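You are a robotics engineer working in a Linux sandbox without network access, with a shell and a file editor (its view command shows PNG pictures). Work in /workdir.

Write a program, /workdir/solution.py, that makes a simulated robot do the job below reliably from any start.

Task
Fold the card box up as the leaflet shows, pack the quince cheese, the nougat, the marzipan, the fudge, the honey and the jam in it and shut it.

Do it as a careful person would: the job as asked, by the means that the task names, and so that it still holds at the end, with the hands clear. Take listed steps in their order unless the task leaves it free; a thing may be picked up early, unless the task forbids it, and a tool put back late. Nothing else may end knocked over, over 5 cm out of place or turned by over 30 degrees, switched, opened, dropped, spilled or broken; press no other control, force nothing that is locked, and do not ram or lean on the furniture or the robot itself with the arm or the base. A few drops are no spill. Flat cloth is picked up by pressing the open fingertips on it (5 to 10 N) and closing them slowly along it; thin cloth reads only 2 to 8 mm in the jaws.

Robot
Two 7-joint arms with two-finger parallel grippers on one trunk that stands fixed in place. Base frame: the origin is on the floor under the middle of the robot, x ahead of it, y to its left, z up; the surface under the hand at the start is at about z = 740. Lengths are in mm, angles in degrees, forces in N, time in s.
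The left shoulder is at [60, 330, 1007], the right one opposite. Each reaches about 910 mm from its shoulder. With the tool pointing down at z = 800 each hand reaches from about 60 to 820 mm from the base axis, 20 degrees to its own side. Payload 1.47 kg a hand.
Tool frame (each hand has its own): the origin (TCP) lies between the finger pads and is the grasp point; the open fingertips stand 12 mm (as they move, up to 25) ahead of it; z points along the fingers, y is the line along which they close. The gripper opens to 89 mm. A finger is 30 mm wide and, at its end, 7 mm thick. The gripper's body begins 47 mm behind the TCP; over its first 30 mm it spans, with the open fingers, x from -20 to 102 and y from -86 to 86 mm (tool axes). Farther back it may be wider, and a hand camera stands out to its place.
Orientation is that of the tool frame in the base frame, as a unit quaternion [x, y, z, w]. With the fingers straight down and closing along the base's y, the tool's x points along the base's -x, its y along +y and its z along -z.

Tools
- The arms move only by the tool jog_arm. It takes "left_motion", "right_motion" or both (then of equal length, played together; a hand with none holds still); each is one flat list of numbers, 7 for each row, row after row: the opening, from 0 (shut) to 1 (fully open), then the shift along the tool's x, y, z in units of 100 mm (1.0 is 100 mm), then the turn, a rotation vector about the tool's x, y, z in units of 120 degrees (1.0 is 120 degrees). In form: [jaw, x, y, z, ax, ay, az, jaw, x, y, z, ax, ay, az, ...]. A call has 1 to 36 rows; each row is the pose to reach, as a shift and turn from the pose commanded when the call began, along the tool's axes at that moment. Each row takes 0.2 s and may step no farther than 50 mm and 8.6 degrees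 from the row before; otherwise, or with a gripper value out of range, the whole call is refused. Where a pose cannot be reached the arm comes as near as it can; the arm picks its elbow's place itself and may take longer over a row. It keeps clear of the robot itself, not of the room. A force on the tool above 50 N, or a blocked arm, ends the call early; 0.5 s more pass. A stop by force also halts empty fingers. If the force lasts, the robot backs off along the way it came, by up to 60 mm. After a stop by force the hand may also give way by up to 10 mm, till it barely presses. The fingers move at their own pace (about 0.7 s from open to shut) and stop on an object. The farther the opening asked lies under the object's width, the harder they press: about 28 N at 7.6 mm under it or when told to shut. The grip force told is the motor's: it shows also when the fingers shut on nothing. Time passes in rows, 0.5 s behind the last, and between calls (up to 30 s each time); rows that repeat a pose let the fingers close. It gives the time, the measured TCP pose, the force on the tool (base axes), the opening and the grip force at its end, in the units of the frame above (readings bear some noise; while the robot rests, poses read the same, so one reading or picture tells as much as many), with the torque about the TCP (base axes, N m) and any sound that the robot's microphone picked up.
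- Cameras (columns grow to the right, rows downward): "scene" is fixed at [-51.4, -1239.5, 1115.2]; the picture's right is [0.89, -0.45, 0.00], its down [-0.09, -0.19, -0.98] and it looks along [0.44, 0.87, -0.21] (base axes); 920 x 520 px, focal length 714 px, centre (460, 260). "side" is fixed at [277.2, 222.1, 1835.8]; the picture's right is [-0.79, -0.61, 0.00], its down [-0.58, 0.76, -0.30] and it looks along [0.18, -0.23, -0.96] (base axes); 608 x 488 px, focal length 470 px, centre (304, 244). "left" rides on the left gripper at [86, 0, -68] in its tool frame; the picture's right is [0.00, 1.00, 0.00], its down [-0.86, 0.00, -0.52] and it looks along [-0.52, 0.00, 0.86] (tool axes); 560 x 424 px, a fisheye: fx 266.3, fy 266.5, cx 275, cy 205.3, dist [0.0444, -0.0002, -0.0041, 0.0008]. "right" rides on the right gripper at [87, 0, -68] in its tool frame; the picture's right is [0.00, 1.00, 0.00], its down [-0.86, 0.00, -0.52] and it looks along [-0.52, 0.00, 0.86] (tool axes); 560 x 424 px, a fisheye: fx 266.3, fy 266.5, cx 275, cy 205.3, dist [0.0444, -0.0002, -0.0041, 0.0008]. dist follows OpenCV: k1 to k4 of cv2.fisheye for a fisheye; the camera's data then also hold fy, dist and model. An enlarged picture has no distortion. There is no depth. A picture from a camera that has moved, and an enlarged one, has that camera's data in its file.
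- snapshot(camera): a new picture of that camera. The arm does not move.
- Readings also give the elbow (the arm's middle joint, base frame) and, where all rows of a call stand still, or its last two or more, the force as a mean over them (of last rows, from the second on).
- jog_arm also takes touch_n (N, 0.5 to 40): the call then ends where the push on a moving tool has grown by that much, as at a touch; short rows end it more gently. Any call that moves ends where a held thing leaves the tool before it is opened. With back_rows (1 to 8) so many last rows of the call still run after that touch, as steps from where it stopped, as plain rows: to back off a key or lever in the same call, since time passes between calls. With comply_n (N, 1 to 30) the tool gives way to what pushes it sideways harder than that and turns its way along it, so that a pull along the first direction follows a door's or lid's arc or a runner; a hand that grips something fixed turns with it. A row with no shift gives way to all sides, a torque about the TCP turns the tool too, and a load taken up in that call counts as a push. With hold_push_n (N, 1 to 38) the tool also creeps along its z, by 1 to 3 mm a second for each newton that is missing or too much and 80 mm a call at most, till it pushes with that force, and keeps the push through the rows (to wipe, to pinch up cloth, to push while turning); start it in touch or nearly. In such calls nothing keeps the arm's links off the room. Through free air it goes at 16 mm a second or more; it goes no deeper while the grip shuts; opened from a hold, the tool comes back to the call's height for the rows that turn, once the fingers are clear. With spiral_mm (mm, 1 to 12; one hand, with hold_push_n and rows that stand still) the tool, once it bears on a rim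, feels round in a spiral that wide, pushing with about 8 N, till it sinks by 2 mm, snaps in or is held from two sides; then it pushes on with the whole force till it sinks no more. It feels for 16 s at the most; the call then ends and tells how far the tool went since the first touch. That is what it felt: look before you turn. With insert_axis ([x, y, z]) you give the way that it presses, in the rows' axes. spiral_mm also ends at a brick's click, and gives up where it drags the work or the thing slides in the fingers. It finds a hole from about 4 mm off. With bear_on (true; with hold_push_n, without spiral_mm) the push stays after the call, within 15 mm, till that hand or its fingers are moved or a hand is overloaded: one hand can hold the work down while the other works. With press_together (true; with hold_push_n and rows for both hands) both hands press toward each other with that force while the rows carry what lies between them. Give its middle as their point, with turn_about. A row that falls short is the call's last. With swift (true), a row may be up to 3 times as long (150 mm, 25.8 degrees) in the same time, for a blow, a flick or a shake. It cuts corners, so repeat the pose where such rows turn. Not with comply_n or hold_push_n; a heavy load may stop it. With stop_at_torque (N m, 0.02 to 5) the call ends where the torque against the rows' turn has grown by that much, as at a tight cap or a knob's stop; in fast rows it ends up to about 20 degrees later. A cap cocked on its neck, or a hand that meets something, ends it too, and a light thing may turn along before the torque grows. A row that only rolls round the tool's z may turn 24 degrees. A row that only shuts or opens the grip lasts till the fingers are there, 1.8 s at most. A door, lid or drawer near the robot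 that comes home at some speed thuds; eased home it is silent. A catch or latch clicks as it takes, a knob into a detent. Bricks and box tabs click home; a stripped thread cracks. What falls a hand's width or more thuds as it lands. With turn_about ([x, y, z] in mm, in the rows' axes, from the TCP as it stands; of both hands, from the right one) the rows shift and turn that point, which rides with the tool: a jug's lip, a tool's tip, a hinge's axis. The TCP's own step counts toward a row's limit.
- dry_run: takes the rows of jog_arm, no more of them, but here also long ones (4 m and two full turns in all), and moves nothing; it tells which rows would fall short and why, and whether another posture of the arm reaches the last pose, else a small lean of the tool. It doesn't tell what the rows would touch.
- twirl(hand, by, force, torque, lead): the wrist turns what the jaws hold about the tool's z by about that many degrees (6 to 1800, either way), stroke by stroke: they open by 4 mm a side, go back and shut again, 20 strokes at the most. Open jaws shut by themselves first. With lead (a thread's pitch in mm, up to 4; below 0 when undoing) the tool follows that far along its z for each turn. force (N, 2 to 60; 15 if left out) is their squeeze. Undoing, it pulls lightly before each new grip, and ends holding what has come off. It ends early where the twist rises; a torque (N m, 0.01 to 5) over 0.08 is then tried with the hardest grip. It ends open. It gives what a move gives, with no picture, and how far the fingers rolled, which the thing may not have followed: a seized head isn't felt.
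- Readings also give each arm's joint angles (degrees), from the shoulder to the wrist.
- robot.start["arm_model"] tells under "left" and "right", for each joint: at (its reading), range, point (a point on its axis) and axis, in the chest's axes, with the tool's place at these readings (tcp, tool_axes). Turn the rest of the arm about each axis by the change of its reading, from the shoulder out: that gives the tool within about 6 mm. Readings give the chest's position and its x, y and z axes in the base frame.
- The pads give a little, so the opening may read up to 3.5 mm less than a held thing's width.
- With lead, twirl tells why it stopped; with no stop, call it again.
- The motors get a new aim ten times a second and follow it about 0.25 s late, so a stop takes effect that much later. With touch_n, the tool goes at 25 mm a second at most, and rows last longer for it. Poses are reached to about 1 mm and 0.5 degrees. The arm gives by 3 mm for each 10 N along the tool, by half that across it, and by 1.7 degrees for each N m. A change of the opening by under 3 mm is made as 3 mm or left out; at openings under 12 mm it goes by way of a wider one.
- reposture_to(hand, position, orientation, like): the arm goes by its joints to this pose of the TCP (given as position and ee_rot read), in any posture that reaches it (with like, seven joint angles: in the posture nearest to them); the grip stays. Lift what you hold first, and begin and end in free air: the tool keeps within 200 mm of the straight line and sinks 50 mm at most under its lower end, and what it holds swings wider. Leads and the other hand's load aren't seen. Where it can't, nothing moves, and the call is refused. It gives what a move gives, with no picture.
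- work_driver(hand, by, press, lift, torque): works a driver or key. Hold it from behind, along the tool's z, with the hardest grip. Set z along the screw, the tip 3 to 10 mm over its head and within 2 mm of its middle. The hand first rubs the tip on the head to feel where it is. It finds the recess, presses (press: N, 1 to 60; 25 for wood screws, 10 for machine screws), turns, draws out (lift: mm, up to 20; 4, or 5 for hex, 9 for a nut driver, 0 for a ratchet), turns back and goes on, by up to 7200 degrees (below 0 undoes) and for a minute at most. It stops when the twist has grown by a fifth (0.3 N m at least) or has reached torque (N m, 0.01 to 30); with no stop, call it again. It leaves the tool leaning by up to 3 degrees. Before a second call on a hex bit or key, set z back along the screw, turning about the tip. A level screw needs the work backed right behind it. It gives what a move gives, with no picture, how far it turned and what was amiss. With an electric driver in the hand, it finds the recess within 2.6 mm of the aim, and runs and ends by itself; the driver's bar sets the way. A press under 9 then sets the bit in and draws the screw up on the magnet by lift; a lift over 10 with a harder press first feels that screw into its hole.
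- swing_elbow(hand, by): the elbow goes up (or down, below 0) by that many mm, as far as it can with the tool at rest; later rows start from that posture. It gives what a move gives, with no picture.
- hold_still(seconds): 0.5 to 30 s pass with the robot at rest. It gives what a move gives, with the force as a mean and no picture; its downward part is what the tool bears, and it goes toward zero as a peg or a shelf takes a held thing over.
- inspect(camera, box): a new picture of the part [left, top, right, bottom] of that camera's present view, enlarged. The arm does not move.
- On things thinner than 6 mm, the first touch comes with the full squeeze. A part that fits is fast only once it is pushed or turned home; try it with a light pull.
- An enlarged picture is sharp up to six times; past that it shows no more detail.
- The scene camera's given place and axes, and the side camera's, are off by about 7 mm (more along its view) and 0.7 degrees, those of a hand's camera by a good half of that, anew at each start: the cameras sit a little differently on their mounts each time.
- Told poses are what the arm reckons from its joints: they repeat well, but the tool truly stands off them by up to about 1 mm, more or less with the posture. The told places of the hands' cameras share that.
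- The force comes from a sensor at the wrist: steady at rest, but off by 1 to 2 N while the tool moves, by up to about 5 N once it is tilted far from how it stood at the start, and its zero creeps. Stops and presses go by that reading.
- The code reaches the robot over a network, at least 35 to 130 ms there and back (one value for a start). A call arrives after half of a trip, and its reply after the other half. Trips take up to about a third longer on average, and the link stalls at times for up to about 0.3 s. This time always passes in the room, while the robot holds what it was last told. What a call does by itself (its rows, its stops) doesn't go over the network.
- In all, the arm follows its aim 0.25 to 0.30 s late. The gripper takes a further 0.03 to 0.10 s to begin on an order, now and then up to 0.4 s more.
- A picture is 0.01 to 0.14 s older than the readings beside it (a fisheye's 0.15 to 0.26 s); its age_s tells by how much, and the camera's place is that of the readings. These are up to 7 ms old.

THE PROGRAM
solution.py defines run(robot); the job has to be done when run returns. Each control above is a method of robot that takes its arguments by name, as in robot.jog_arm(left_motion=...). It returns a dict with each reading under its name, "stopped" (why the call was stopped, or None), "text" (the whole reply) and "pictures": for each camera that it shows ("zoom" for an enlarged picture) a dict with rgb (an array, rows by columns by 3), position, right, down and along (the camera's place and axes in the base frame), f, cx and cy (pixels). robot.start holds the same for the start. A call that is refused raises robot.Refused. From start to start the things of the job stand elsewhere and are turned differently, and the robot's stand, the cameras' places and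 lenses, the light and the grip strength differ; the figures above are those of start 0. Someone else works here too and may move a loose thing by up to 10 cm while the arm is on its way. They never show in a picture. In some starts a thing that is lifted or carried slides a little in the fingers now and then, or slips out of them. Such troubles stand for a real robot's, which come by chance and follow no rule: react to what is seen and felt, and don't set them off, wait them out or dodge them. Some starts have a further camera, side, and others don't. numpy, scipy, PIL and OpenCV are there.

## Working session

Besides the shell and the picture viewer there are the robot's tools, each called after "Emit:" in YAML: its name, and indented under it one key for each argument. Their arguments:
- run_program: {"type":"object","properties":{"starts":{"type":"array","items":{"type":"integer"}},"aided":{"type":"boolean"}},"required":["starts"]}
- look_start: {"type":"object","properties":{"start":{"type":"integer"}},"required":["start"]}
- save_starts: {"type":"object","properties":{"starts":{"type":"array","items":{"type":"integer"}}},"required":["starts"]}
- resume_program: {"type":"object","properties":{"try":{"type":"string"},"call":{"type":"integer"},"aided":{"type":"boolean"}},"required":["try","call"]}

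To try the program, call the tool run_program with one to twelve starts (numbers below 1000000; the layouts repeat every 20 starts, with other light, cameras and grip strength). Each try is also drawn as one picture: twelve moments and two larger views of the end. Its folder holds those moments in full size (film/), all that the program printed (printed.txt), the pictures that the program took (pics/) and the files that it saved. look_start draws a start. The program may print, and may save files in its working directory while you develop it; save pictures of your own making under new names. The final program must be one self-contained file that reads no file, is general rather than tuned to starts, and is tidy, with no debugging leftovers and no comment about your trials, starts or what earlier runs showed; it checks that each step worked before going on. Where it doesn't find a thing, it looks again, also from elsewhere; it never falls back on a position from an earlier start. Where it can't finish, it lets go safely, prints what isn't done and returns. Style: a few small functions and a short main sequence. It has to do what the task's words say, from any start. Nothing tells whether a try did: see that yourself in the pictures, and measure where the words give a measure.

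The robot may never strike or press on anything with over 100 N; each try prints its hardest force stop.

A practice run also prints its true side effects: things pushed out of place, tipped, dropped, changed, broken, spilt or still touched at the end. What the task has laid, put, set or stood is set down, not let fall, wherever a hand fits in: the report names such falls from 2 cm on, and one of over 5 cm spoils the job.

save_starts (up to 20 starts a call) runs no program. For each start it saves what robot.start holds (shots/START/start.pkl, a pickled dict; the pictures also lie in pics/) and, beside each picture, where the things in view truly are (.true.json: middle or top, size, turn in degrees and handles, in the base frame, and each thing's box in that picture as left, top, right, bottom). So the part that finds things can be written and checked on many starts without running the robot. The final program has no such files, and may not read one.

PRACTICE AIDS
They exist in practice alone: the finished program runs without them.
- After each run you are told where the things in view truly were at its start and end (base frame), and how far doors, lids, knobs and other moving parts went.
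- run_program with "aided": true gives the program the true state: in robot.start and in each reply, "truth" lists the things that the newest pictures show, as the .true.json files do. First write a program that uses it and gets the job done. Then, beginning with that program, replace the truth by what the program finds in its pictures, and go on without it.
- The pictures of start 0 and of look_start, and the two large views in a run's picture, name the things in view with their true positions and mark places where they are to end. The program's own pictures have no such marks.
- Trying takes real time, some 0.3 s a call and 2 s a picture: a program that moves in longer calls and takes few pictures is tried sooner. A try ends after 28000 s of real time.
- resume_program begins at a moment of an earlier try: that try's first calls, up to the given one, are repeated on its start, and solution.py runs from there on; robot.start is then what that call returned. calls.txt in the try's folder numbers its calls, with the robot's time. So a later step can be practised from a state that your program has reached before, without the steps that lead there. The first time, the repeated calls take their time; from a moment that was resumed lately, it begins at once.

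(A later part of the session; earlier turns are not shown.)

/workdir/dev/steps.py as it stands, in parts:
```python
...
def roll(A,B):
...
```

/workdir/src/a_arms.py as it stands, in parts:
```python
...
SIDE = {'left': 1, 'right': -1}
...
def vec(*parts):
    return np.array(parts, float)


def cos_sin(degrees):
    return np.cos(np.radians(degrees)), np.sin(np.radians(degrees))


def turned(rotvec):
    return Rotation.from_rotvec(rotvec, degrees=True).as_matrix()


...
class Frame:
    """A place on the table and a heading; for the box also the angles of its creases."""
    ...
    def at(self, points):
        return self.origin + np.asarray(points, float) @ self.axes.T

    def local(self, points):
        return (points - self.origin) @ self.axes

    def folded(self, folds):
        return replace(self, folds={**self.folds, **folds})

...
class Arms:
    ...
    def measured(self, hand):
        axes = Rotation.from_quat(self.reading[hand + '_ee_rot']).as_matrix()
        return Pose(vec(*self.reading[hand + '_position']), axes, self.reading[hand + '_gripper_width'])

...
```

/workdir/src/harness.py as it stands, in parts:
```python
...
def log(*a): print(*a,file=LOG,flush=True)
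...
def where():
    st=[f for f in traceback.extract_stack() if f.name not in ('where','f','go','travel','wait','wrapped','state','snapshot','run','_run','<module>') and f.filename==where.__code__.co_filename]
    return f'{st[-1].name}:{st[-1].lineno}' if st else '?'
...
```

Emit:
run_program:
  starts: [2,18,9,1]
  aided: true

```text
start 2: the program ran to its end; ended at 56 s after 45 calls; force stops 0; side effects: none; picture: runs/058_start2/film.png
truly, at the start (base frame, mm): card box middle [510.0, -69.0, 741.0], turned 15.0 degrees; quince cheese middle [429.0, 369.0, 750.0], turned -123.0 degrees; card box inside top [509.0, -68.0, 743.0], turned 15.0 degrees; nougat middle [565.0, 368.0, 749.0], turned 92.0 degrees; marzipan middle [627.0, 270.0, 749.0], turned -1.0 degrees; fudge middle [400.0, -345.0, 750.0], turned -82.0 degrees; honey middle [742.0, -269.0, 751.0], turned -52.0 degrees; jam middle [534.0, -356.0, 751.0], turned -4.0 degrees; card box inner wall middle [554.0, -238.0, 741.0], turned to -0.0 degrees (shut 90.0, open 0.0); card box wall top middle [547.0, -211.0, 741.0], turned to -0.0 degrees (shut 90.0, open 0.0); card box front wall middle [540.0, -183.0, 741.0], turned to -0.0 degrees (shut 90.0, open 0.0); card box left front ear middle [412.0, -217.0, 741.0], turned to -0.0 degrees (shut 90.0, open 0.0); card box lid middle [451.0, 152.0, 741.0], turned to 0.0 degrees (shut 90.0, open 0.0); card box lid flap middle [424.0, 256.0, 741.0], turned to 0.0 degrees (shut 90.0, open 0.0); card box left lid wing middle [332.0, 124.0, 741.0], turned to 0.0 degrees (shut 90.0, open 0.0); card box back wall middle [480.0, 44.0, 741.0], turned to -0.0 degrees (shut 90.0, open 0.0)
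truly, at the end (base frame, mm): card box middle [510.0, -69.0, 741.0], turned 15.0 degrees; quince cheese middle [429.0, 369.0, 750.0], turned -123.0 degrees; card box inside top [509.0, -68.0, 743.0], turned 15.0 degrees; nougat middle [565.0, 368.0, 749.0], turned 92.0 degrees; marzipan middle [627.0, 270.0, 749.0], turned -1.0 degrees; fudge middle [400.0, -345.0, 750.0], turned -82.0 degrees; honey middle [742.0, -269.0, 751.0], turned -52.0 degrees; jam middle [534.0, -356.0, 751.0], turned -4.0 degrees; card box lid flap middle [424.0, 256.0, 741.0], turned to 0.0 degrees (shut 90.0, open 0.0); card box left front ear middle [412.0, -217.0, 741.0], turned to -0.0 degrees (shut 90.0, open 0.0); card box inner wall middle [554.0, -238.0, 741.0], turned to -0.0 degrees (shut 90.0, open 0.0)
truly, parts that move: card box inner wall turns from 90 (shut) to 0 (open) degrees: -0 at the start, -0 to -0 on the way, -0 at the end; card box wall top turns from 90 (shut) to 0 (open) degrees: -0 at the start, -0 to -0 on the way, -0 at the end; card box front wall turns from 90 (shut) to 0 (open) degrees: -0 at the start, -0 to -0 on the way, -0 at the end; card box left front ear turns from 90 (shut) to 0 (open) degrees: -0 at the start, -0 to -0 on the way, -0 at the end; card box lid turns from 90 (shut) to 0 (open) degrees: 0 at the start, 0 to 0 on the way, 0 at the end; card box lid flap turns from 90 (shut) to 0 (open) degrees: 0 at the start, 0 to 0 on the way, 0 at the end; card box left lid wing turns from 90 (shut) to 0 (open) degrees: 0 at the start, 0 to 0 on the way, 0 at the end; card box back wall turns from 90 (shut) to 0 (open) degrees: -0 at the start, -0 to -0 on the way, -0 at the end

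start 18: the program ran to its end; ended at 56 s after 45 calls; force stops 0; side effects: none; picture: runs/058_start18/film.png
truly, at the start (base frame, mm): card box middle [370.0, -184.0, 741.0], turned 6.0 degrees; quince cheese middle [352.0, 354.0, 750.0], turned -180.0 degrees; card box inside top [370.0, -183.0, 743.0], turned 6.0 degrees; nougat middle [293.0, 295.0, 749.0], turned -99.0 degrees; marzipan middle [463.0, 258.0, 749.0], turned 67.0 degrees; fudge middle [259.0, -434.0, 750.0], turned 31.0 degrees; honey middle [555.0, -362.0, 751.0], turned 21.0 degrees; jam middle [414.0, -471.0, 751.0], turned -158.0 degrees; card box lid middle [345.0, 44.0, 741.0], turned to 0.0 degrees (shut 90.0, open 0.0); card box right lid wing middle [466.0, 60.0, 741.0], turned to 0.0 degrees (shut 90.0, open 0.0); card box lid flap middle [334.0, 151.0, 741.0], turned to 0.0 degrees (shut 90.0, open 0.0); card box front wall middle [383.0, -301.0, 741.0], turned to -0.0 degrees (shut 90.0, open 0.0); card box wall top middle [386.0, -330.0, 741.0], turned to -0.0 degrees (shut 90.0, open 0.0); card box inner wall middle [389.0, -358.0, 741.0], turned to -0.0 degrees (shut 90.0, open 0.0); card box back wall middle [357.0, -68.0, 741.0], turned to -0.0 degrees (shut 90.0, open 0.0); card box right front ear middle [514.0, -287.0, 741.0], turned to -0.0 degrees (shut 90.0, open 0.0)
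truly, at the end (base frame, mm): card box middle [370.0, -184.0, 741.0], turned 6.0 degrees; quince cheese middle [352.0, 354.0, 750.0], turned -180.0 degrees; card box inside top [370.0, -183.0, 743.0], turned 6.0 degrees; nougat middle [293.0, 295.0, 749.0], turned -99.0 degrees; marzipan middle [463.0, 258.0, 749.0], turned 67.0 degrees; fudge middle [259.0, -434.0, 750.0], turned 31.0 degrees; honey middle [555.0, -362.0, 751.0], turned 21.0 degrees; jam middle [414.0, -471.0, 751.0], turned -158.0 degrees; card box inner wall middle [389.0, -358.0, 741.0], turned to -0.0 degrees (shut 90.0, open 0.0); card box wall top middle [386.0, -330.0, 741.0], turned to -0.0 degrees (shut 90.0, open 0.0); card box left front ear middle [251.0, -315.0, 741.0], turned to -0.0 degrees (shut 90.0, open 0.0); card box front wall middle [383.0, -301.0, 741.0], turned to -0.0 degrees (shut 90.0, open 0.0); card box right front ear middle [514.0, -287.0, 741.0], turned to -0.0 degrees (shut 90.0, open 0.0); card box left side middle [239.0, -198.0, 741.0], turned to 0.0 degrees (shut 90.0, open 0.0); card box lid flap middle [334.0, 151.0, 741.0], turned to 0.0 degrees (shut 90.0, open 0.0)
truly, parts that move: card box lid turns from 90 (shut) to 0 (open) degrees: 0 at the start, 0 to 0 on the way, 0 at the end; card box right lid wing turns from 90 (shut) to 0 (open) degrees: 0 at the start, 0 to 0 on the way, 0 at the end; card box lid flap turns from 90 (shut) to 0 (open) degrees: 0 at the start, 0 to 0 on the way, 0 at the end; card box front wall turns from 90 (shut) to 0 (open) degrees: -0 at the start, -0 to -0 on the way, -0 at the end; card box wall top turns from 90 (shut) to 0 (open) degrees: -0 at the start, -0 to -0 on the way, -0 at the end; card box inner wall turns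 from 90 (shut) to 0 (open) degrees: -0 at the start, -0 to -0 on the way, -0 at the end; card box back wall turns from 90 (shut) to 0 (open) degrees: -0 at the start, -0 to -0 on the way, -0 at the end; card box right front ear turns from 90 (shut) to 0 (open) degrees: -0 at the start, -0 to -0 on the way, -0 at the end

start 9: the program ran to its end; ended at 62 s after 45 calls; force stops 0; side effects: none; picture: runs/058_start9/film.png
truly, at the start (base frame, mm): card box middle [516.0, 112.0, 741.0], turned -16.0 degrees; quince cheese middle [638.0, 530.0, 750.0], turned -63.0 degrees; card box inside top [517.0, 113.0, 743.0], turned -16.0 degrees; nougat middle [773.0, 389.0, 749.0], turned 51.0 degrees; marzipan middle [375.0, 366.0, 749.0], turned 43.0 degrees; fudge middle [544.0, -312.0, 750.0], turned -159.0 degrees; honey middle [524.0, -183.0, 751.0], turned 148.0 degrees; jam middle [613.0, -179.0, 751.0], turned -178.0 degrees; card box left back ear middle [423.0, 261.0, 741.0], turned to 0.0 degrees (shut 90.0, open 0.0); card box inner wall middle [467.0, -56.0, 741.0], turned to -0.0 degrees (shut 90.0, open 0.0); card box wall top middle [475.0, -28.0, 741.0], turned to -0.0 degrees (shut 90.0, open 0.0); card box left front ear middle [356.0, 36.0, 741.0], turned to -0.0 degrees (shut 90.0, open 0.0); card box left side middle [389.0, 149.0, 741.0], turned to 0.0 degrees (shut 90.0, open 0.0); card box front wall middle [483.0, -1.0, 741.0], turned to -0.0 degrees (shut 90.0, open 0.0); card box left lid wing middle [465.0, 369.0, 741.0], turned to 0.0 degrees (shut 90.0, open 0.0); card box back wall middle [549.0, 224.0, 741.0], turned to -0.0 degrees (shut 90.0, open 0.0)
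truly, at the end (base frame, mm): card box middle [516.0, 112.0, 741.0], turned -16.0 degrees; quince cheese middle [638.0, 530.0, 750.0], turned -63.0 degrees; card box inside top [517.0, 113.0, 743.0], turned -16.0 degrees; nougat middle [773.0, 389.0, 749.0], turned 51.0 degrees; marzipan middle [375.0, 366.0, 749.0], turned 43.0 degrees; fudge middle [544.0, -312.0, 750.0], turned -159.0 degrees; honey middle [524.0, -183.0, 751.0], turned 148.0 degrees; jam middle [613.0, -179.0, 751.0], turned -178.0 degrees; card box left lid wing middle [465.0, 369.0, 741.0], turned to 0.0 degrees (shut 90.0, open 0.0); card box left back ear middle [423.0, 261.0, 741.0], turned to 0.0 degrees (shut 90.0, open 0.0); card box lid middle [581.0, 332.0, 741.0], turned to 0.0 degrees (shut 90.0, open 0.0); card box lid flap middle [611.0, 435.0, 741.0], turned to 0.0 degrees (shut 90.0, open 0.0); card box left side middle [389.0, 149.0, 741.0], turned to 0.0 degrees (shut 90.0, open 0.0); card box back wall middle [549.0, 224.0, 741.0], turned to -0.0 degrees (shut 90.0, open 0.0)
truly, parts that move: card box left back ear turns from 90 (shut) to 0 (open) degrees: 0 at the start, 0 to 0 on the way, 0 at the end; card box inner wall turns from 90 (shut) to 0 (open) degrees: -0 at the start, -0 to -0 on the way, -0 at the end; card box wall top turns from 90 (shut) to 0 (open) degrees: -0 at the start, -0 to -0 on the way, -0 at the end; card box left front ear turns from 90 (shut) to 0 (open) degrees: -0 at the start, -0 to -0 on the way, -0 at the end; card box left side turns from 90 (shut) to 0 (open) degrees: 0 at the start, 0 to 0 on the way, 0 at the end; card box front wall turns from 90 (shut) to 0 (open) degrees: -0 at the start, -0 to -0 on the way, -0 at the end; card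 box left lid wing turns from 90 (shut) to 0 (open) degrees: 0 at the start, 0 to 0 on the way, 0 at the end; card box back wall turns from 90 (shut) to 0 (open) degrees: -0 at the start, -0 to -0 on the way, -0 at the end

start 1: the program ran to its end; ended at 63 s after 45 calls; force stops 0; side effects: none; picture: runs/058_start1/film.png
truly, at the start (base frame, mm): card box middle [432.0, -59.0, 741.0], turned -3.0 degrees; quince cheese middle [472.0, 401.0, 750.0], turned 131.0 degrees; card box inside top [432.0, -58.0, 743.0], turned -3.0 degrees; nougat middle [265.0, 110.0, 749.0], turned -8.0 degrees; marzipan middle [678.0, 191.0, 749.0], turned -89.0 degrees; fudge middle [345.0, -472.0, 750.0], turned 120.0 degrees; honey middle [339.0, -341.0, 751.0], turned -175.0 degrees; jam middle [498.0, -430.0, 751.0], turned -40.0 degrees; card box back wall middle [439.0, 58.0, 741.0], turned to -0.0 degrees (shut 90.0, open 0.0); card box lid middle [446.0, 169.0, 741.0], turned to 0.0 degrees (shut 90.0, open 0.0); card box right back ear middle [571.0, 49.0, 741.0], turned to 0.0 degrees (shut 90.0, open 0.0); card box right lid wing middle [568.0, 165.0, 741.0], turned to 0.0 degrees (shut 90.0, open 0.0); card box left back ear middle [307.0, 65.0, 741.0], turned to 0.0 degrees (shut 90.0, open 0.0); card box left lid wing middle [324.0, 180.0, 741.0], turned to 0.0 degrees (shut 90.0, open 0.0); card box inner wall middle [421.0, -234.0, 741.0], turned to -0.0 degrees (shut 90.0, open 0.0); card box right side middle [564.0, -67.0, 741.0], turned to 0.0 degrees (shut 90.0, open 0.0)
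truly, at the end (base frame, mm): card box middle [432.0, -59.0, 741.0], turned -3.0 degrees; quince cheese middle [472.0, 401.0, 750.0], turned 131.0 degrees; card box inside top [432.0, -58.0, 743.0], turned -3.0 degrees; nougat middle [265.0, 110.0, 749.0], turned -8.0 degrees; marzipan middle [678.0, 191.0, 749.0], turned -89.0 degrees; fudge middle [345.0, -472.0, 750.0], turned 120.0 degrees; honey middle [339.0, -341.0, 751.0], turned -175.0 degrees; jam middle [498.0, -430.0, 751.0], turned -40.0 degrees; card box lid flap middle [452.0, 277.0, 741.0], turned to 0.0 degrees (shut 90.0, open 0.0); card box inner wall middle [421.0, -234.0, 741.0], turned to -0.0 degrees (shut 90.0, open 0.0); card box wall top middle [423.0, -205.0, 741.0], turned to -0.0 degrees (shut 90.0, open 0.0); card box left lid wing middle [324.0, 180.0, 741.0], turned to 0.0 degrees (shut 90.0, open 0.0); card box left front ear middle [293.0, -169.0, 741.0], turned to -0.0 degrees (shut 90.0, open 0.0); card box front wall middle [425.0, -177.0, 741.0], turned to -0.0 degrees (shut 90.0, open 0.0); card box lid middle [446.0, 169.0, 741.0], turned to 0.0 degrees (shut 90.0, open 0.0)
truly, parts that move: card box back wall turns from 90 (shut) to 0 (open) degrees: -0 at the start, -0 to -0 on the way, -0 at the end; card box lid turns from 90 (shut) to 0 (open) degrees: 0 at the start, 0 to 0 on the way, 0 at the end; card box right back ear turns from 90 (shut) to 0 (open) degrees: 0 at the start, 0 to 0 on the way, 0 at the end; card box right lid wing turns from 90 (shut) to 0 (open) degrees: 0 at the start, 0 to 0 on the way, 0 at the end; card box left back ear turns from 90 (shut) to 0 (open) degrees: 0 at the start, 0 to 0 on the way, 0 at the end; card box left lid wing turns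 from 90 (shut) to 0 (open) degrees: 0 at the start, 0 to 0 on the way, 0 at the end; card box inner wall turns from 90 (shut) to 0 (open) degrees: -0 at the start, -0 to -0 on the way, -0 at the end; card box right side turns from 90 (shut) to 0 (open) degrees: 0 at the start, 0 to 0 on the way, 0 at the end
```

```bash
cd /workdir; ls runs | tail -4; cat $(dev/last)/log.txt | cut -c1-150; ls $(dev/last)
```

```text
058_start1
058_start18
058_start2
058_start9
#1 t2 experiment:260 T | (516,112)y-16  | L:w89 R:w89 
#2 t4 experiment:260 T | (516,112)y-16  | L:w89 R:w89 
#3 t6 experiment:261 | (516,112)y-16  | L:w0 R:w0 
#6 t9 experiment:265 T | (516,112)y-16  | L:e(-1,-2,-0)w0 R:w0 
#9 t13 experiment:265 T | (516,112)y-16  | L:w0 R:w0 
#12 t17 experiment:265 T | (516,112)y-16  | L:w0 R:w0 
#15 t20 experiment:265 T | (516,112)y-16  | L:w0 R:w0 
#18 t23 experiment:265 T | (516,112)y-16  | L:w0 R:w0 
#21 t29 experiment:265 T | (516,112)y-16  | L:w0 R:w0 
#24 t33 experiment:266 T | (516,112)y-16  | L:w0 R:w0 
#27 t36 experiment:265 T | (516,112)y-16  | L:w0 R:w0 
#30 t41 experiment:265 T | (516,112)y-16  | L:w0 R:w0 
#33 t44 experiment:265 T | (516,112)y-16  | L:w0 R:w0 
#36 t48 experiment:265 T | (516,112)y-16  | L:w0 R:w0 
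#39 t52 experiment:265 T | (516,112)y-16  | L:w0 R:w0 
#42 t58 experiment:265 T | (516,112)y-16  | L:w0 R:w0 
#45 t62 experiment:266 T | (516,112)y-16  | L:w0 R:w0 
calls.txt
film
film.png
full.txt
log.txt
pics
printed.txt
shots.pkl
solution.py
```

```bash
cd /workdir; grep -A3 -E '^#(6|7) ' runs/058_start9/full.txt | grep left_position; cat > src/b_vision.py <<'E'


# ---------------------------------------------------------------- the card

def card_panels():
    """Each panel's parent, a point of its crease, the way it extends from there, and its flat outline."""
    def both_sides(*half):
        return list(half) + [(-u, v) for u, v in reversed(half)]

    panels = {
        'base': (None, (0, 0), V, both_sides((106.5, -91.5), (106.5, 91.5))),
        'front': ('base', (0, -91.5), -V, both_sides((106.5, -91.5), (106.5, -142.6))),
        'rim': ('front', (0, -142.6), -V, both_sides((104.5, -142.6), (104.5, -149.6))),
        'inner': ('rim', (0, -149.6), -V,
                  both_sides((104.5, -149.6), (101, -197), (76, -197), (76, -200), (42, -200), (42, -197))),
        'back': ('base', (0, 91.5), V, both_sides((106.5, 91.5), (106.5, 142.5))),
        'lid': ('back', (0, 142.5), V, both_sides((102, 142.5), (102, 315.5))),
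        'flap': ('lid', (0, 315.5), V, both_sides((97, 315.5), (85, 358))),
    }
    ear = [(109, 88), (156, 88), (156, 127), (146, 146), (109, 146)]
    wing = [(102, 149.5), (117, 155.5), (132, 174), (143, 196), (143, 292.5), (102, 308)]
    for s in (1, -1):
        panels['side', s] = ('base', (s * 106.5, 0), s * U,
                             [(s * 106.5, -88), (s * 158, -88), (s * 158, 88), (s * 106.5, 88)])
        panels['wing', s] = ('lid', (s * 102, 0), s * U, [(s * u, v) for u, v in wing])
        for e in (1, -1):
            panels['ear', s, e] = (('side', s), (0, e * 88), e * V, [(s * u, e * v) for u, v in ear])
    return panels


def along_edges(outline, step=5):
    """Points round an outline, and the direction of the edge at each."""
    corners = np.array(outline, float)
    points, directions = [], []
    for a, b in zip(corners, np.roll(corners, -1, axis=0)):
        count = int(np.ceil(np.linalg.norm(b - a) / step))
        points += [a + (b - a) * k / count for k in range(count)]
        directions += [(b - a) / np.linalg.norm(b - a)] * count
    return np.pad(points, ((0, 0), (0, 1))), np.pad(directions, ((0, 0), (0, 1)))


PANELS = card_panels()
EDGES = {name: along_edges(panel[3]) for name, panel in PANELS.items()}
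CARD = 3.0


def card_faces(box, slide=0.0):
    """The outlines of all panels' faces in the base frame; `slide` moves each point along its edge."""
    placed, faces = {None: (np.eye(3), np.zeros(3))}, []
    for name, (parent, crease, out, _) in PANELS.items():
        crease = vec(*crease, CARD / 2)
        fold = turned(np.cross(out, Z) * box.folds.get(name, 0))
        axes, shift = placed[parent]
        axes, shift = placed[name] = axes @ fold, shift + axes @ (crease - fold @ crease)
        points, directions = EDGES[name]
        faces += [(points + slide * directions + Z * z) @ axes.T + shift for z in (0, CARD)]
    return [box.at(face) for face in faces]


# ---------------------------------------------------------------- seeing

@dataclass
class Camera:
    """How a hand camera truly sits (shift and turn in its own axes) and how it sees the table's colour."""
    mount: np.ndarray = field(default_factory=lambda: np.zeros(6))
    table_tint: np.ndarray = None


class Picture:
    def __init__(self, data, camera):
        self.data, self.camera = data, camera
        smooth = cv2.GaussianBlur(data['rgb'].astype(np.float32), (0, 0), 0.7) + 2
        red, green, blue = np.log(smooth).transpose(2, 0, 1)
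        tint = np.dstack([red - blue, 2 * green - red - blue, np.log(smooth.mean(axis=2))])
        if camera.table_tint is None:
            camera.table_tint = np.median(tint[(tint[..., 0] < -0.02) & (tint[..., 2] > 3.9)], axis=0)
        self.warm, self.green, self.light = (tint - camera.table_tint).transpose(2, 0, 1)
        self.lit = self.light > -1.1
        self.table = self.lit & (self.warm < 0.15) & (abs(self.green) < 0.15)
        self.card = self.lit & (self.warm > 0.45)

    def pixels(self, points, mount=None):
        mount = self.camera.mount if mount is None else mount
        data = self.data
        axes = np.column_stack([data['right'], data['down'], data['along']])
        x, y, z = np.moveaxis(((points - data['position']) @ axes - mount[:3]) @ turned(mount[3:]), -1, 0)
        radius = np.hypot(x, y) + 1e-9
        angle = np.arctan2(radius, z)
        scale = angle * np.polyval([*data['dist'][::-1], 1], angle ** 2) / radius
        return np.stack([data['cx'] + data['f'] * x * scale, data['cy'] + data['fy'] * y * scale], axis=-1)

    def covered(self, faces, zoom=1):
        """The part of the picture that these outlines fill."""
        mask = np.zeros(np.multiply(self.lit.shape, zoom), np.uint8)
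        for face in faces:
            corners = ((self.pixels(face) + 0.5) * zoom - 0.5) * 16
            cv2.fillPoly(mask, [corners.round().astype(np.int32)], 1, shift=4)
        return mask


def sample(image, pixels, outside=0):
    pixels = pixels.astype(np.float32)
    return cv2.remap(image.astype(np.float32), pixels[..., 0], pixels[..., 1], cv2.INTER_LINEAR, borderValue=outside)


def card_edges(picture, box, reach):
    """Where card meets table near the box's expected outline: (point numbers, pixels, outward normals)."""
    faces = card_faces(box)
    mask = picture.covered(faces, zoom=4)
    spots = picture.pixels(np.vstack(faces))
    normals = (picture.pixels(np.vstack(card_faces(box, 1.0))) - spots) @ [[0, 1], [-1, 0]]
    normals /= np.linalg.norm(normals, axis=1, keepdims=True) + 1e-9

    def across(steps):
        return spots[:, None] + normals[:, None] * np.asarray(steps)[:, None]

    normals[sample(mask, across([2]) * 4 + 1.5)[:, 0] > 0.5] *= -1
    inside = sample(mask, across([-4, -1, 0.6, 2, 5]) * 4 + 1.5, 0.5)
    on_outline = (abs(inside - [1, 1, 0, 0, 0]) < 0.4).all(axis=1)
    steps = np.arange(-reach - 3, reach + 4.0)
    warm = sample(np.where(picture.lit, picture.warm, np.nan), across(steps), np.nan)
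    before, after = warm[:, 3:-4], warm[:, 4:-3]
    crossing = (warm[:, :-7] > 0.45) & (before >= 0.33) & (after < 0.33) & (warm[:, 7:] < 0.15)
    nearest = np.where(crossing, abs(steps[3:-4] + 0.5), np.inf).argmin(axis=1)
    found = np.flatnonzero(on_outline & crossing.any(axis=1))
    before, after = before[found, nearest[found]], after[found, nearest[found]]
    offsets = steps[3:-4][nearest[found]] + (before - 0.33) / (before - after)
    return found, spots[found] + normals[found] * offsets[:, None], normals[found]


def fit_card(pictures, box, loose=(), cameras=(), reaches=(14, 6, 3, 2)):
    """Fits the box's place, the creases named in `loose` and the mounts of `cameras` to the card's outline."""
    def unpack(x):
        folds = {name: box.folds.get(name, 0) + turn for name, turn in zip(loose, x[3:])}
        mounts = dict(zip(map(id, cameras), x[3 + len(loose):].reshape(-1, 6)))
        return replace(box, origin=box.origin + [x[0], x[1], 0], yaw=box.yaw + x[2]).folded(folds), mounts

    def misfit(x):
        guess, mounts = unpack(x)
        points = np.vstack(card_faces(guess))
        errors = [((picture.pixels(points[found], mounts.get(id(picture.camera))) - spots) * normals).sum(axis=1)
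                  for picture, (found, spots, normals) in zip(pictures, edges)]
        return np.concatenate([*errors, x / spread])

    spread = np.array([30, 30, 10] + [10] * len(loose) + [2, 2, 2, 0.2, 0.2, 0.2] * len(cameras))
    x = np.concatenate([np.zeros(3 + len(loose)), *[camera.mount for camera in cameras]])
    for reach in reaches:
        edges = [card_edges(picture, unpack(x)[0], reach) for picture in pictures]
        x = least_squares(misfit, x, loss='soft_l1', f_scale=reach / 6, x_scale=spread, max_nfev=12).x
        for camera in cameras:
            camera.mount = unpack(x)[1][id(camera)]
    return unpack(x)[0], sum(len(found) for found, _, _ in edges)
E
cat > dev/off.py <<'E'
import sys,pickle,glob,os,time
os.chdir('/workdir/tmp')
exec(''.join(open(f).read() for f in sorted(glob.glob('/workdir/src/[a-e]_*.py'))))
np.set_printoptions(precision=1,suppress=True,linewidth=220)
def load(run):
    S=pickle.load(open(f'/workdir/runs/{run}/shots.pkl','rb')); cams={h:Camera() for h in SIDE}
    return S,cams,[Picture(s[3],cams[s[2]]) for s in S]
def tbox(T):
    b=T['card box']; yaw=b['yaw']
    return Frame(vec(*b['centre'][:2],740),yaw)
def draw(p,box,reach=3):
    im=cv2.resize(p.data['rgb'][:,:,::-1],None,fx=1,fy=1).copy(); f,sp,n=card_edges(p,box,reach)
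    for q in p.pixels(np.vstack(card_faces(box)[1::2])): 
        if abs(q).max()<2000: cv2.circle(im,tuple(q.round().astype(int)),0,(0,0,255))
    for q in sp: cv2.circle(im,tuple(q.round().astype(int)),1,(0,255,0),-1)
    return im
def sheet(ims,n=4,k=1):
    ims=list(ims); ims+=[ims[0]*0]*(-len(ims)%n); cv2.imwrite('m.png',cv2.resize(np.vstack([np.hstack(ims[i:i+n]) for i in range(0,len(ims),n)]),None,fx=k,fy=k,interpolation=cv2.INTER_AREA))
E
cat > tmp/t1.py <<'E'
exec(open('/workdir/dev/off.py').read())
for run in ('058_start1','058_start9','058_start18','058_start2'):
    S,cams,P=load(run); B=tbox(S[-1][4]); t=time.time()
    F,n=fit_card(P,B,cameras=list(cams.values()))
    print(run,F.origin-B.origin,round(F.yaw-B.yaw,2),n,[c.mount.round(2).tolist() for c in cams.values()],round(time.time()-t,1))
    print('  single',' '.join(f'{(G.origin-F.origin)[:2]}{G.yaw-F.yaw:.1f}' for G,n in (fit_card([p],F,reaches=(3,2)) for p in P) if n>50))
sheet([draw(p,F) for p in P[:8]],4,.85)
E
python3 tmp/t1.py
```

```text
left_position: [329.0, 128.5, 1074.2]
left_position: [330.2, 130.2, 1073.9]
058_start1 [-1.4  0.3  0. ] -0.68 4228 [[0.12, 3.85, 3.08, 0.13, -0.47, -0.09], [3.27, 2.35, 1.1, 0.21, 0.07, 0.2]] 1.2
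  single [-0.9  1.4]0.2 [0.4 0.1]0.2 [0.4 1.6]-0.3 [0.1 0.8]-0.2 [0.1 0.6]-0.1 [ 1.2 -0.6]0.3 [ 0.6 -0.2]-0.1 [1.8 0.4]0.0 [-1.3 -1.3]0.3 [-0.4 -1.3]0.1 [-0.4 -0.9]0.0 [ 0.4 -0.6]0.0 [-0.3 -2. ]-0.2 [-0.5 -1.4]0.1
058_start9 [-1.1 -1.   0. ] -0.21 3567 [[-2.05, 1.62, -2.45, -0.31, 0.16, -0.28], [1.46, 1.73, -0.03, -0.1, 0.03, -0.51]] 1.2
  single [0.1 1.4]-0.0 [-0.7  0.5]0.0 [-0.1  0.4]-0.2 [0.  0.7]0.0 [0.1 1.7]-0.0 [0.6 1. ]-0.1 [0.3 0.2]-0.2 [-2.2  0.9]0.2 [-0.1  0.1]0.2 [-0.5 -0.9]0.1 [-0.1 -0.8]0.1 [ 0.5 -0.5]-0.3 [ 0.7 -0.3]-0.0 [ 1.1 -0.8]0.1
058_start18 [ 0.4 -0.5  0. ] -0.02 4290 [[2.68, -3.13, 4.4, -0.2, -0.2, 0.13], [1.27, -1.08, 0.35, 0.57, -0.09, 0.09]] 1.2
  single [0.6 2.6]-0.0 [-0.2  1. ]0.3 [1.2 2.1]0.0 [-0.1  1.9]0.0 [-0.1  1.3]-0.0 [0.4 0.3]0.1 [-1.1  0.2]-0.3 [ 1.  -1.8]-0.1 [-0.2 -0.3]0.1 [ 0.1 -0.9]-0.1 [-0.2 -1.1]-0.1 [ 0.  -1.2]0.0 [-2.  -0.9]-0.4 [ 0.2 -0.2]-0.3
058_start2 [ 0.4 -1.4  0. ] -0.35 3365 [[-0.51, 3.72, 7.42, 0.35, 0.45, 0.05], [0.38, 0.04, -1.07, 0.4, 0.08, -0.29]] 1.2
  single [0.3 1.3]0.1 [0.  0.4]0.1 [-0.6  0.9]-0.2 [0.  0.7]-0.2 [-0.4  0.6]-0.1 [ 0.  -0.4]-0.2 [-0.2  0.8]-0.1 [ 0.4 -1.7]0.2 [ 0.  -0.3]0.3 [ 0.2 -0.9]0.2 [ 0.1 -1. ]0.2 [ 0.1 -1.3]0.1 [-0.2  0.8]0.1 [-0.3  0.5]0.0
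```

View /workdir/tmp/m.png

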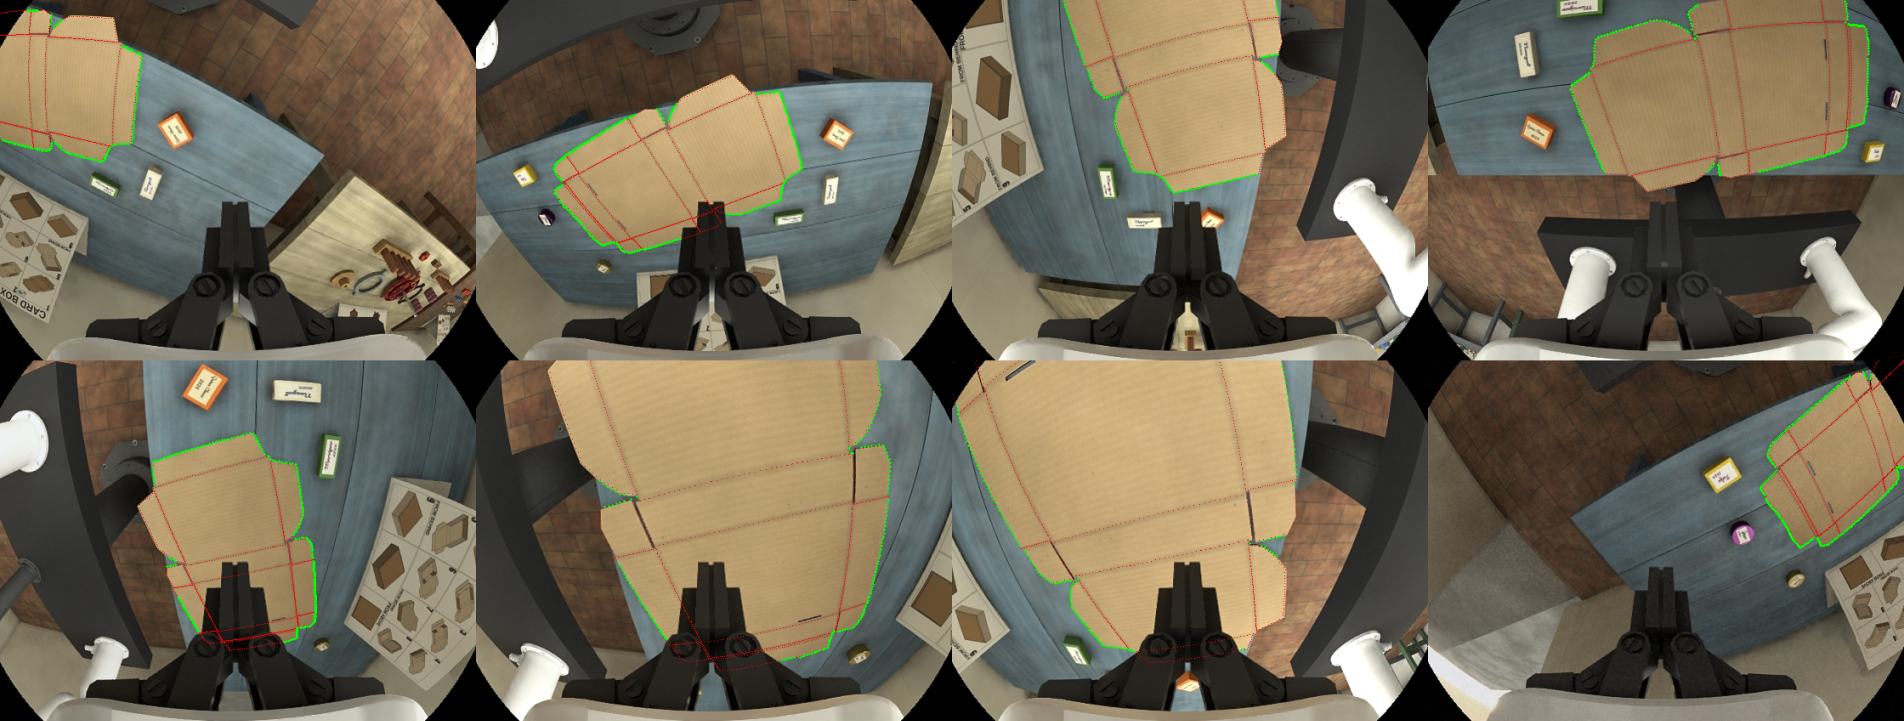

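```bash
cd /workdir; cat > tmp/t2.py <<'E'
exec(open('/workdir/dev/off.py').read())
import collections
D=collections.defaultdict(list)
names=[];flat=[]
for name in PANELS:
    pts,dirs=EDGES[name]; eid=np.r_[0,np.cumsum(abs(np.diff(dirs,axis=0)).sum(1)>1e-6)]
    for z in (0,1): names+=[(name,int(i)) for i in eid]; flat+=list(dirs)
flat=np.array(flat)
for run in ('058_start1','058_start9','058_start18','058_start2'):
    S,cams,P=load(run); B=tbox(S[-1][4])
    F,n=fit_card(P,B,cameras=list(cams.values())); T=S[-1][4]
    d=np.subtract(T['card box lid flap']['centre'],T['card box inner wall']['centre']) if 'card box lid flap' in T else 0
    print(run,F.local(B.origin),round(F.yaw-np.degrees(np.arctan2(-d[0],d[1])),2),' '.join(f'{(G.origin-F.origin)[:2]}' for G,n in (fit_card([p for p in P if p.camera is c],F,reaches=(3,2)) for c in cams.values())))
    pts=np.vstack(card_faces(F)); perp=np.cross(flat,Z)@F.axes.T
    for p in P:
        f,sp,n=card_edges(p,F,3); r=((sp-p.pixels(pts[f]))*n).sum(1); k=abs(((p.pixels(pts[f]+perp[f])-p.pixels(pts[f]))*n).sum(1))
        for i,a,b in zip(f,r,k):
            nm,e=names[i]; o=PANELS[nm][3]; a0,a1=o[e],o[(e+1)%len(o)]
            D[tuple(sorted([(abs(a0[0]),a0[1]),(abs(a1[0]),a1[1])]))].append((a,b))
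for k,v in sorted(D.items(),key=lambda t:t[0][0][1]):
    v=np.array(v)
    if len(v)>40: print(k,len(v),f'{np.median(v[:,0]/v[:,1]):.2f} mm  near {np.median((v[:,0]/v[:,1])[v[:,1]>np.percentile(v[:,1],70)]):.2f}')
E
python3 tmp/t2.py
```

```text
058_start1 [ 1.4 -0.2  0. ] -0.21 [0.4 0.7] [-0.4 -1. ]
058_start9 [0.8 1.3 0. ] 0.13 [-0.1  0.6] [ 0.2 -0.5]
058_start18 [-0.3  0.5  0. ] -0.18 [0.  1.1] [ 0. -1.]
058_start2 [-0.1  1.4  0. ] -0.09 [-0.1  0.6] [ 0.2 -1.1]
((42, -200), (76, -200)) 607 0.72 mm  near 0.58
((101, -197), (104.5, -149.6)) 943 -0.39 mm  near -0.26
((76, -197), (101, -197)) 380 0.74 mm  near 0.86
((42, -197), (42, -197)) 687 0.84 mm  near 0.75
((104.5, -149.6), (104.5, -142.6)) 57 -0.68 mm  near -0.78
((146, -146), (156, -127)) 410 0.11 mm  near 0.27
((109, -146), (146, -146)) 767 1.07 mm  near 1.24
((156, -127), (156, -88)) 659 -0.13 mm  near -0.22
((158, -88), (158, 88)) 3690 -0.39 mm  near -0.44
((156, 88), (156, 127)) 667 -0.62 mm  near -0.73
((102, 142.5), (102, 315.5)) 101 0.63 mm  near 0.63
((109, 146), (146, 146)) 713 1.30 mm  near 0.92
((146, 146), (156, 127)) 468 -0.32 mm  near -0.32
((117, 155.5), (132, 174)) 520 0.71 mm  near 0.57
((132, 174), (143, 196)) 545 0.77 mm  near 0.84
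((143, 196), (143, 292.5)) 1777 1.57 mm  near 1.74
((102, 308), (143, 292.5)) 647 1.11 mm  near 1.08
((102, 315.5), (102, 315.5)) 66 0.43 mm  near 0.55
((85, 358), (85, 358)) 1195 1.07 mm  near 0.84
((85, 358), (97, 315.5)) 624 0.58 mm  near 0.53
```

```bash
cd /workdir; python3 - <<'E'
s=open('src/b_vision.py').read()
s=s.replace("(104.5, -149.6), (101, -197), (76, -197), (76, -200), (42, -200), (42, -197)","(104, -149.6), (101, -198), (76, -198), (76, -201), (42, -201), (42, -198)")
s=s.replace("both_sides((104.5, -142.6), (104.5, -149.6))","both_sides((104, -142.6), (104, -149.6))")
s=s.replace("(97, 315.5), (85, 358)","(97.5, 315.5), (85.5, 359)")
s=s.replace("(156, 88), (156, 127), (146, 146), (109, 146)","(155.6, 88), (155.6, 127), (145.5, 147), (109, 147)")
s=s.replace("(132, 174), (143, 196), (143, 292.5), (102, 308)","(133, 174), (144.5, 197), (144.5, 293), (102, 309)")
s=s.replace("(s * 158, -88), (s * 158, 88)","(s * 157.6, -88), (s * 157.6, 88)")
open('src/b_vision.py','w').write(s)
E
python3 tmp/t2.py | head -4; cat > tmp/t3.py <<'E'
exec(open('/workdir/dev/off.py').read())
ims=[]
for run in ('058_start1','058_start9','058_start18','058_start2'):
    S,cams,P=load(run); B=tbox(S[-1][4]); F,n=fit_card(P,B,cameras=list(cams.values()))
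    x,y=np.meshgrid(np.arange(950,150,-2.),np.arange(700,-700,-2.),indexing='ij'); G=np.stack([x,y,0*x+740],-1)
    free=sum(sample(p.table,p.pixels(G)) for p in P)
    ims.append(cv2.cvtColor(np.clip(np.where(free>.7,80+free*25,0),0,255).astype(np.uint8),cv2.COLOR_GRAY2BGR))
sheet(ims,2)
E
python3 tmp/t3.py
```

```text
058_start1 [ 1.1 -0.1  0. ] -0.2 [0.3 0.1] [-0.4 -0.2]
058_start9 [0.8 0.4 0. ] 0.13 [-0.1  0.4] [ 0.2 -0.5]
058_start18 [-0.3  0.8  0. ] -0.09 [0.  0.6] [ 0.  -0.5]
058_start2 [0.1 1.7 0. ] -0.03 [0.  0.1] [-0.1 -0.2]
```

View /workdir/tmp/m.png

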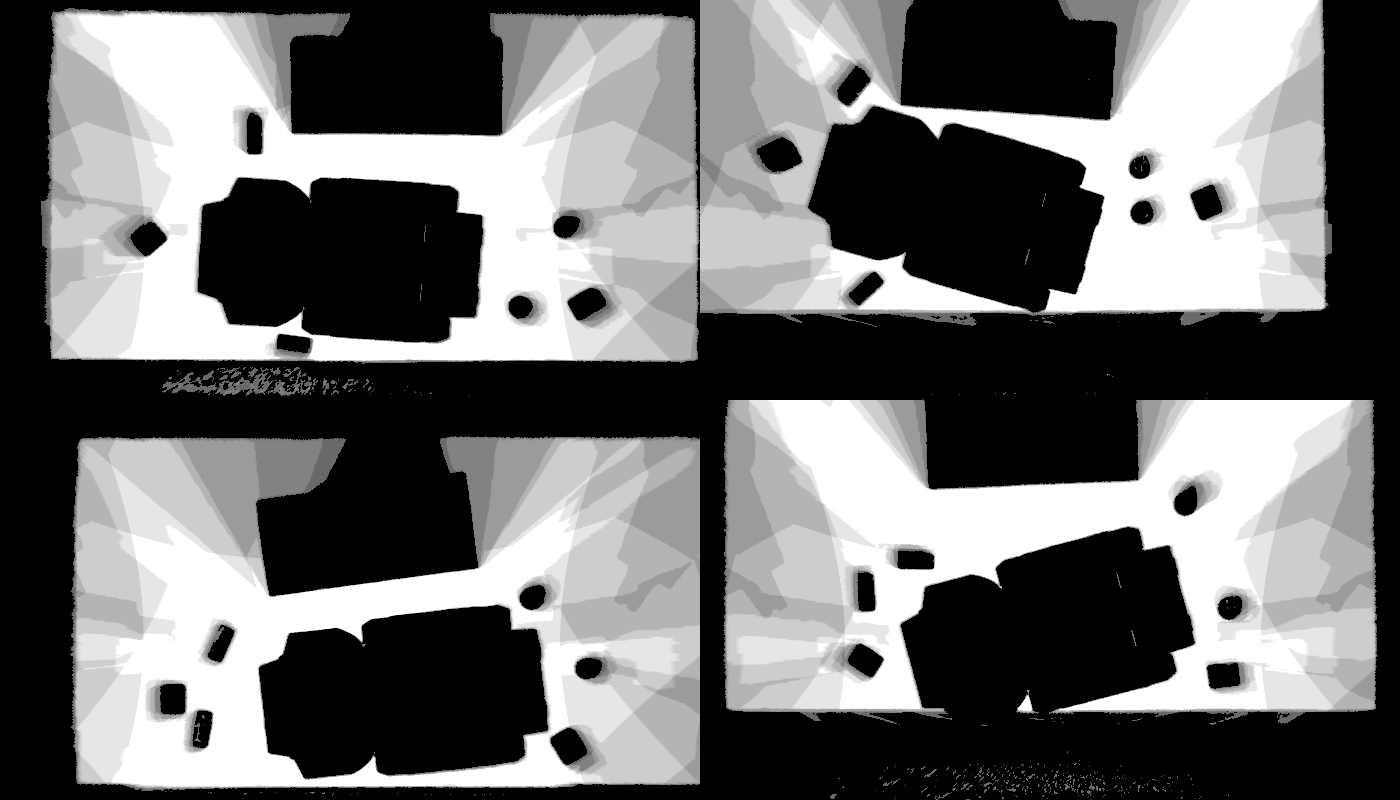

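```bash
cd /workdir; cat > tmp/t4.py <<'E'
exec(open('/workdir/dev/off.py').read())
import json,collections
N=['quince cheese','nougat','marzipan','fudge','honey','jam']; D=collections.defaultdict(list); tiles=collections.defaultdict(list)
def data():
    for run in ('058_start1','058_start9','058_start18','058_start2'):
        S,cams,P=load(run); fit_card(P,tbox(S[-1][4]),cameras=list(cams.values()))
        for p in P: yield p,S[-1][4]
    for s in range(20):
        st=pickle.load(open(f'/workdir/shots/{s}/start.pkl','rb')); T={}
        for f in glob.glob(f'/workdir/shots/{s}/pics/*.true.json'):
            for t in json.load(open(f))['things']: T[t['name']]=t
        for h in SIDE:
            p=Picture(st['pictures'][h],Camera()); fit_card([p],tbox(T),cameras=[p.camera]); yield p,T
for p,T in data():
    for n in N:
        if n not in T: continue
        t=T[n]; c=vec(*t['centre']); d=c-p.data['position']
        if np.hypot(*d[:2])>-d[2]*.8: continue
        a=np.array(t['size'])/2
        pts=[(x*a[0],y*a[1],z*a[2]) for x,y in ([(1,1),(1,-1),(-1,1),(-1,-1)] if a[0]!=a[1] else [cos_sin(k) for k in range(0,360,15)]) for z in (1,-1)]
        q=p.pixels(Frame(c,t['yaw']).at(pts))
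        if q.min()<5 or q[:,0].max()>555 or q[:,1].max()>235: continue
        m=cv2.fillConvexPoly(np.zeros((424,560),np.uint8),cv2.convexHull(q.round().astype(np.int32)),1)>0
        D[n].append([*np.percentile(p.warm[m],[50,85]),*np.percentile(p.green[m],[15,50,85]),*np.percentile(p.light[m],[15,50])])
        o=q.mean(0); tiles[n].append(cv2.resize(cv2.getRectSubPix(p.data['rgb'][:,:,::-1].copy(),(80,80),tuple(o)),(100,100)))
np.set_printoptions(precision=2)
print('warm50 warm85 green15 green50 green85 light15 light50')
for n in N: print(n,len(D[n]),*np.percentile(D[n],[0,50,100],axis=0).T)
sheet([tiles[n][int(i)] for n in N for i in np.linspace(0,len(tiles[n])-1,14)],14)
E
python3 tmp/t4.py
```

```text
warm50 warm85 green15 green50 green85 light15 light50
quince cheese 18 [0.48 0.64 0.79] [1.13 1.33 1.47] [-0.17 -0.14 -0.08] [-0.01  0.02  0.05] [0.07 0.08 0.14] [-0.55 -0.38 -0.02] [0.08 0.32 0.38]
nougat 13 [0.2  0.3  0.34] [0.28 0.35 0.4 ] [-0.04 -0.02 -0.01] [-0.    0.01  0.02] [0.02 0.02 0.05] [-0.35  0.16  0.47] [0.39 0.61 0.92]
marzipan 20 [0.21 0.25 0.32] [0.33 0.4  0.52] [-0.13 -0.08 -0.04] [0.08 0.19 0.26] [0.48 0.62 0.86] [-0.86 -0.43 -0.04] [-0.13  0.24  0.35]
fudge 25 [0.32 0.52 0.74] [0.86 1.25 1.43] [-0.1  -0.05 -0.02] [0.06 0.15 0.33] [0.52 0.67 0.84] [-0.47 -0.05  0.35] [0.1  0.52 0.66]
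honey 24 [0.28 0.46 0.59] [0.4  0.84 0.95] [-0.1  -0.    0.02] [-0.04  0.11  0.21] [0.08 0.33 0.39] [-1.06 -0.36  0.17] [-0.23  0.2   0.74]
jam 20 [0.22 0.28 0.3 ] [0.26 0.34 0.37] [-1.75 -1.34 -1.08] [-0.63 -0.23 -0.12] [-0.1  -0.03 -0.01] [-1.44 -0.84 -0.34] [-0.94 -0.29  0.4 ]
```

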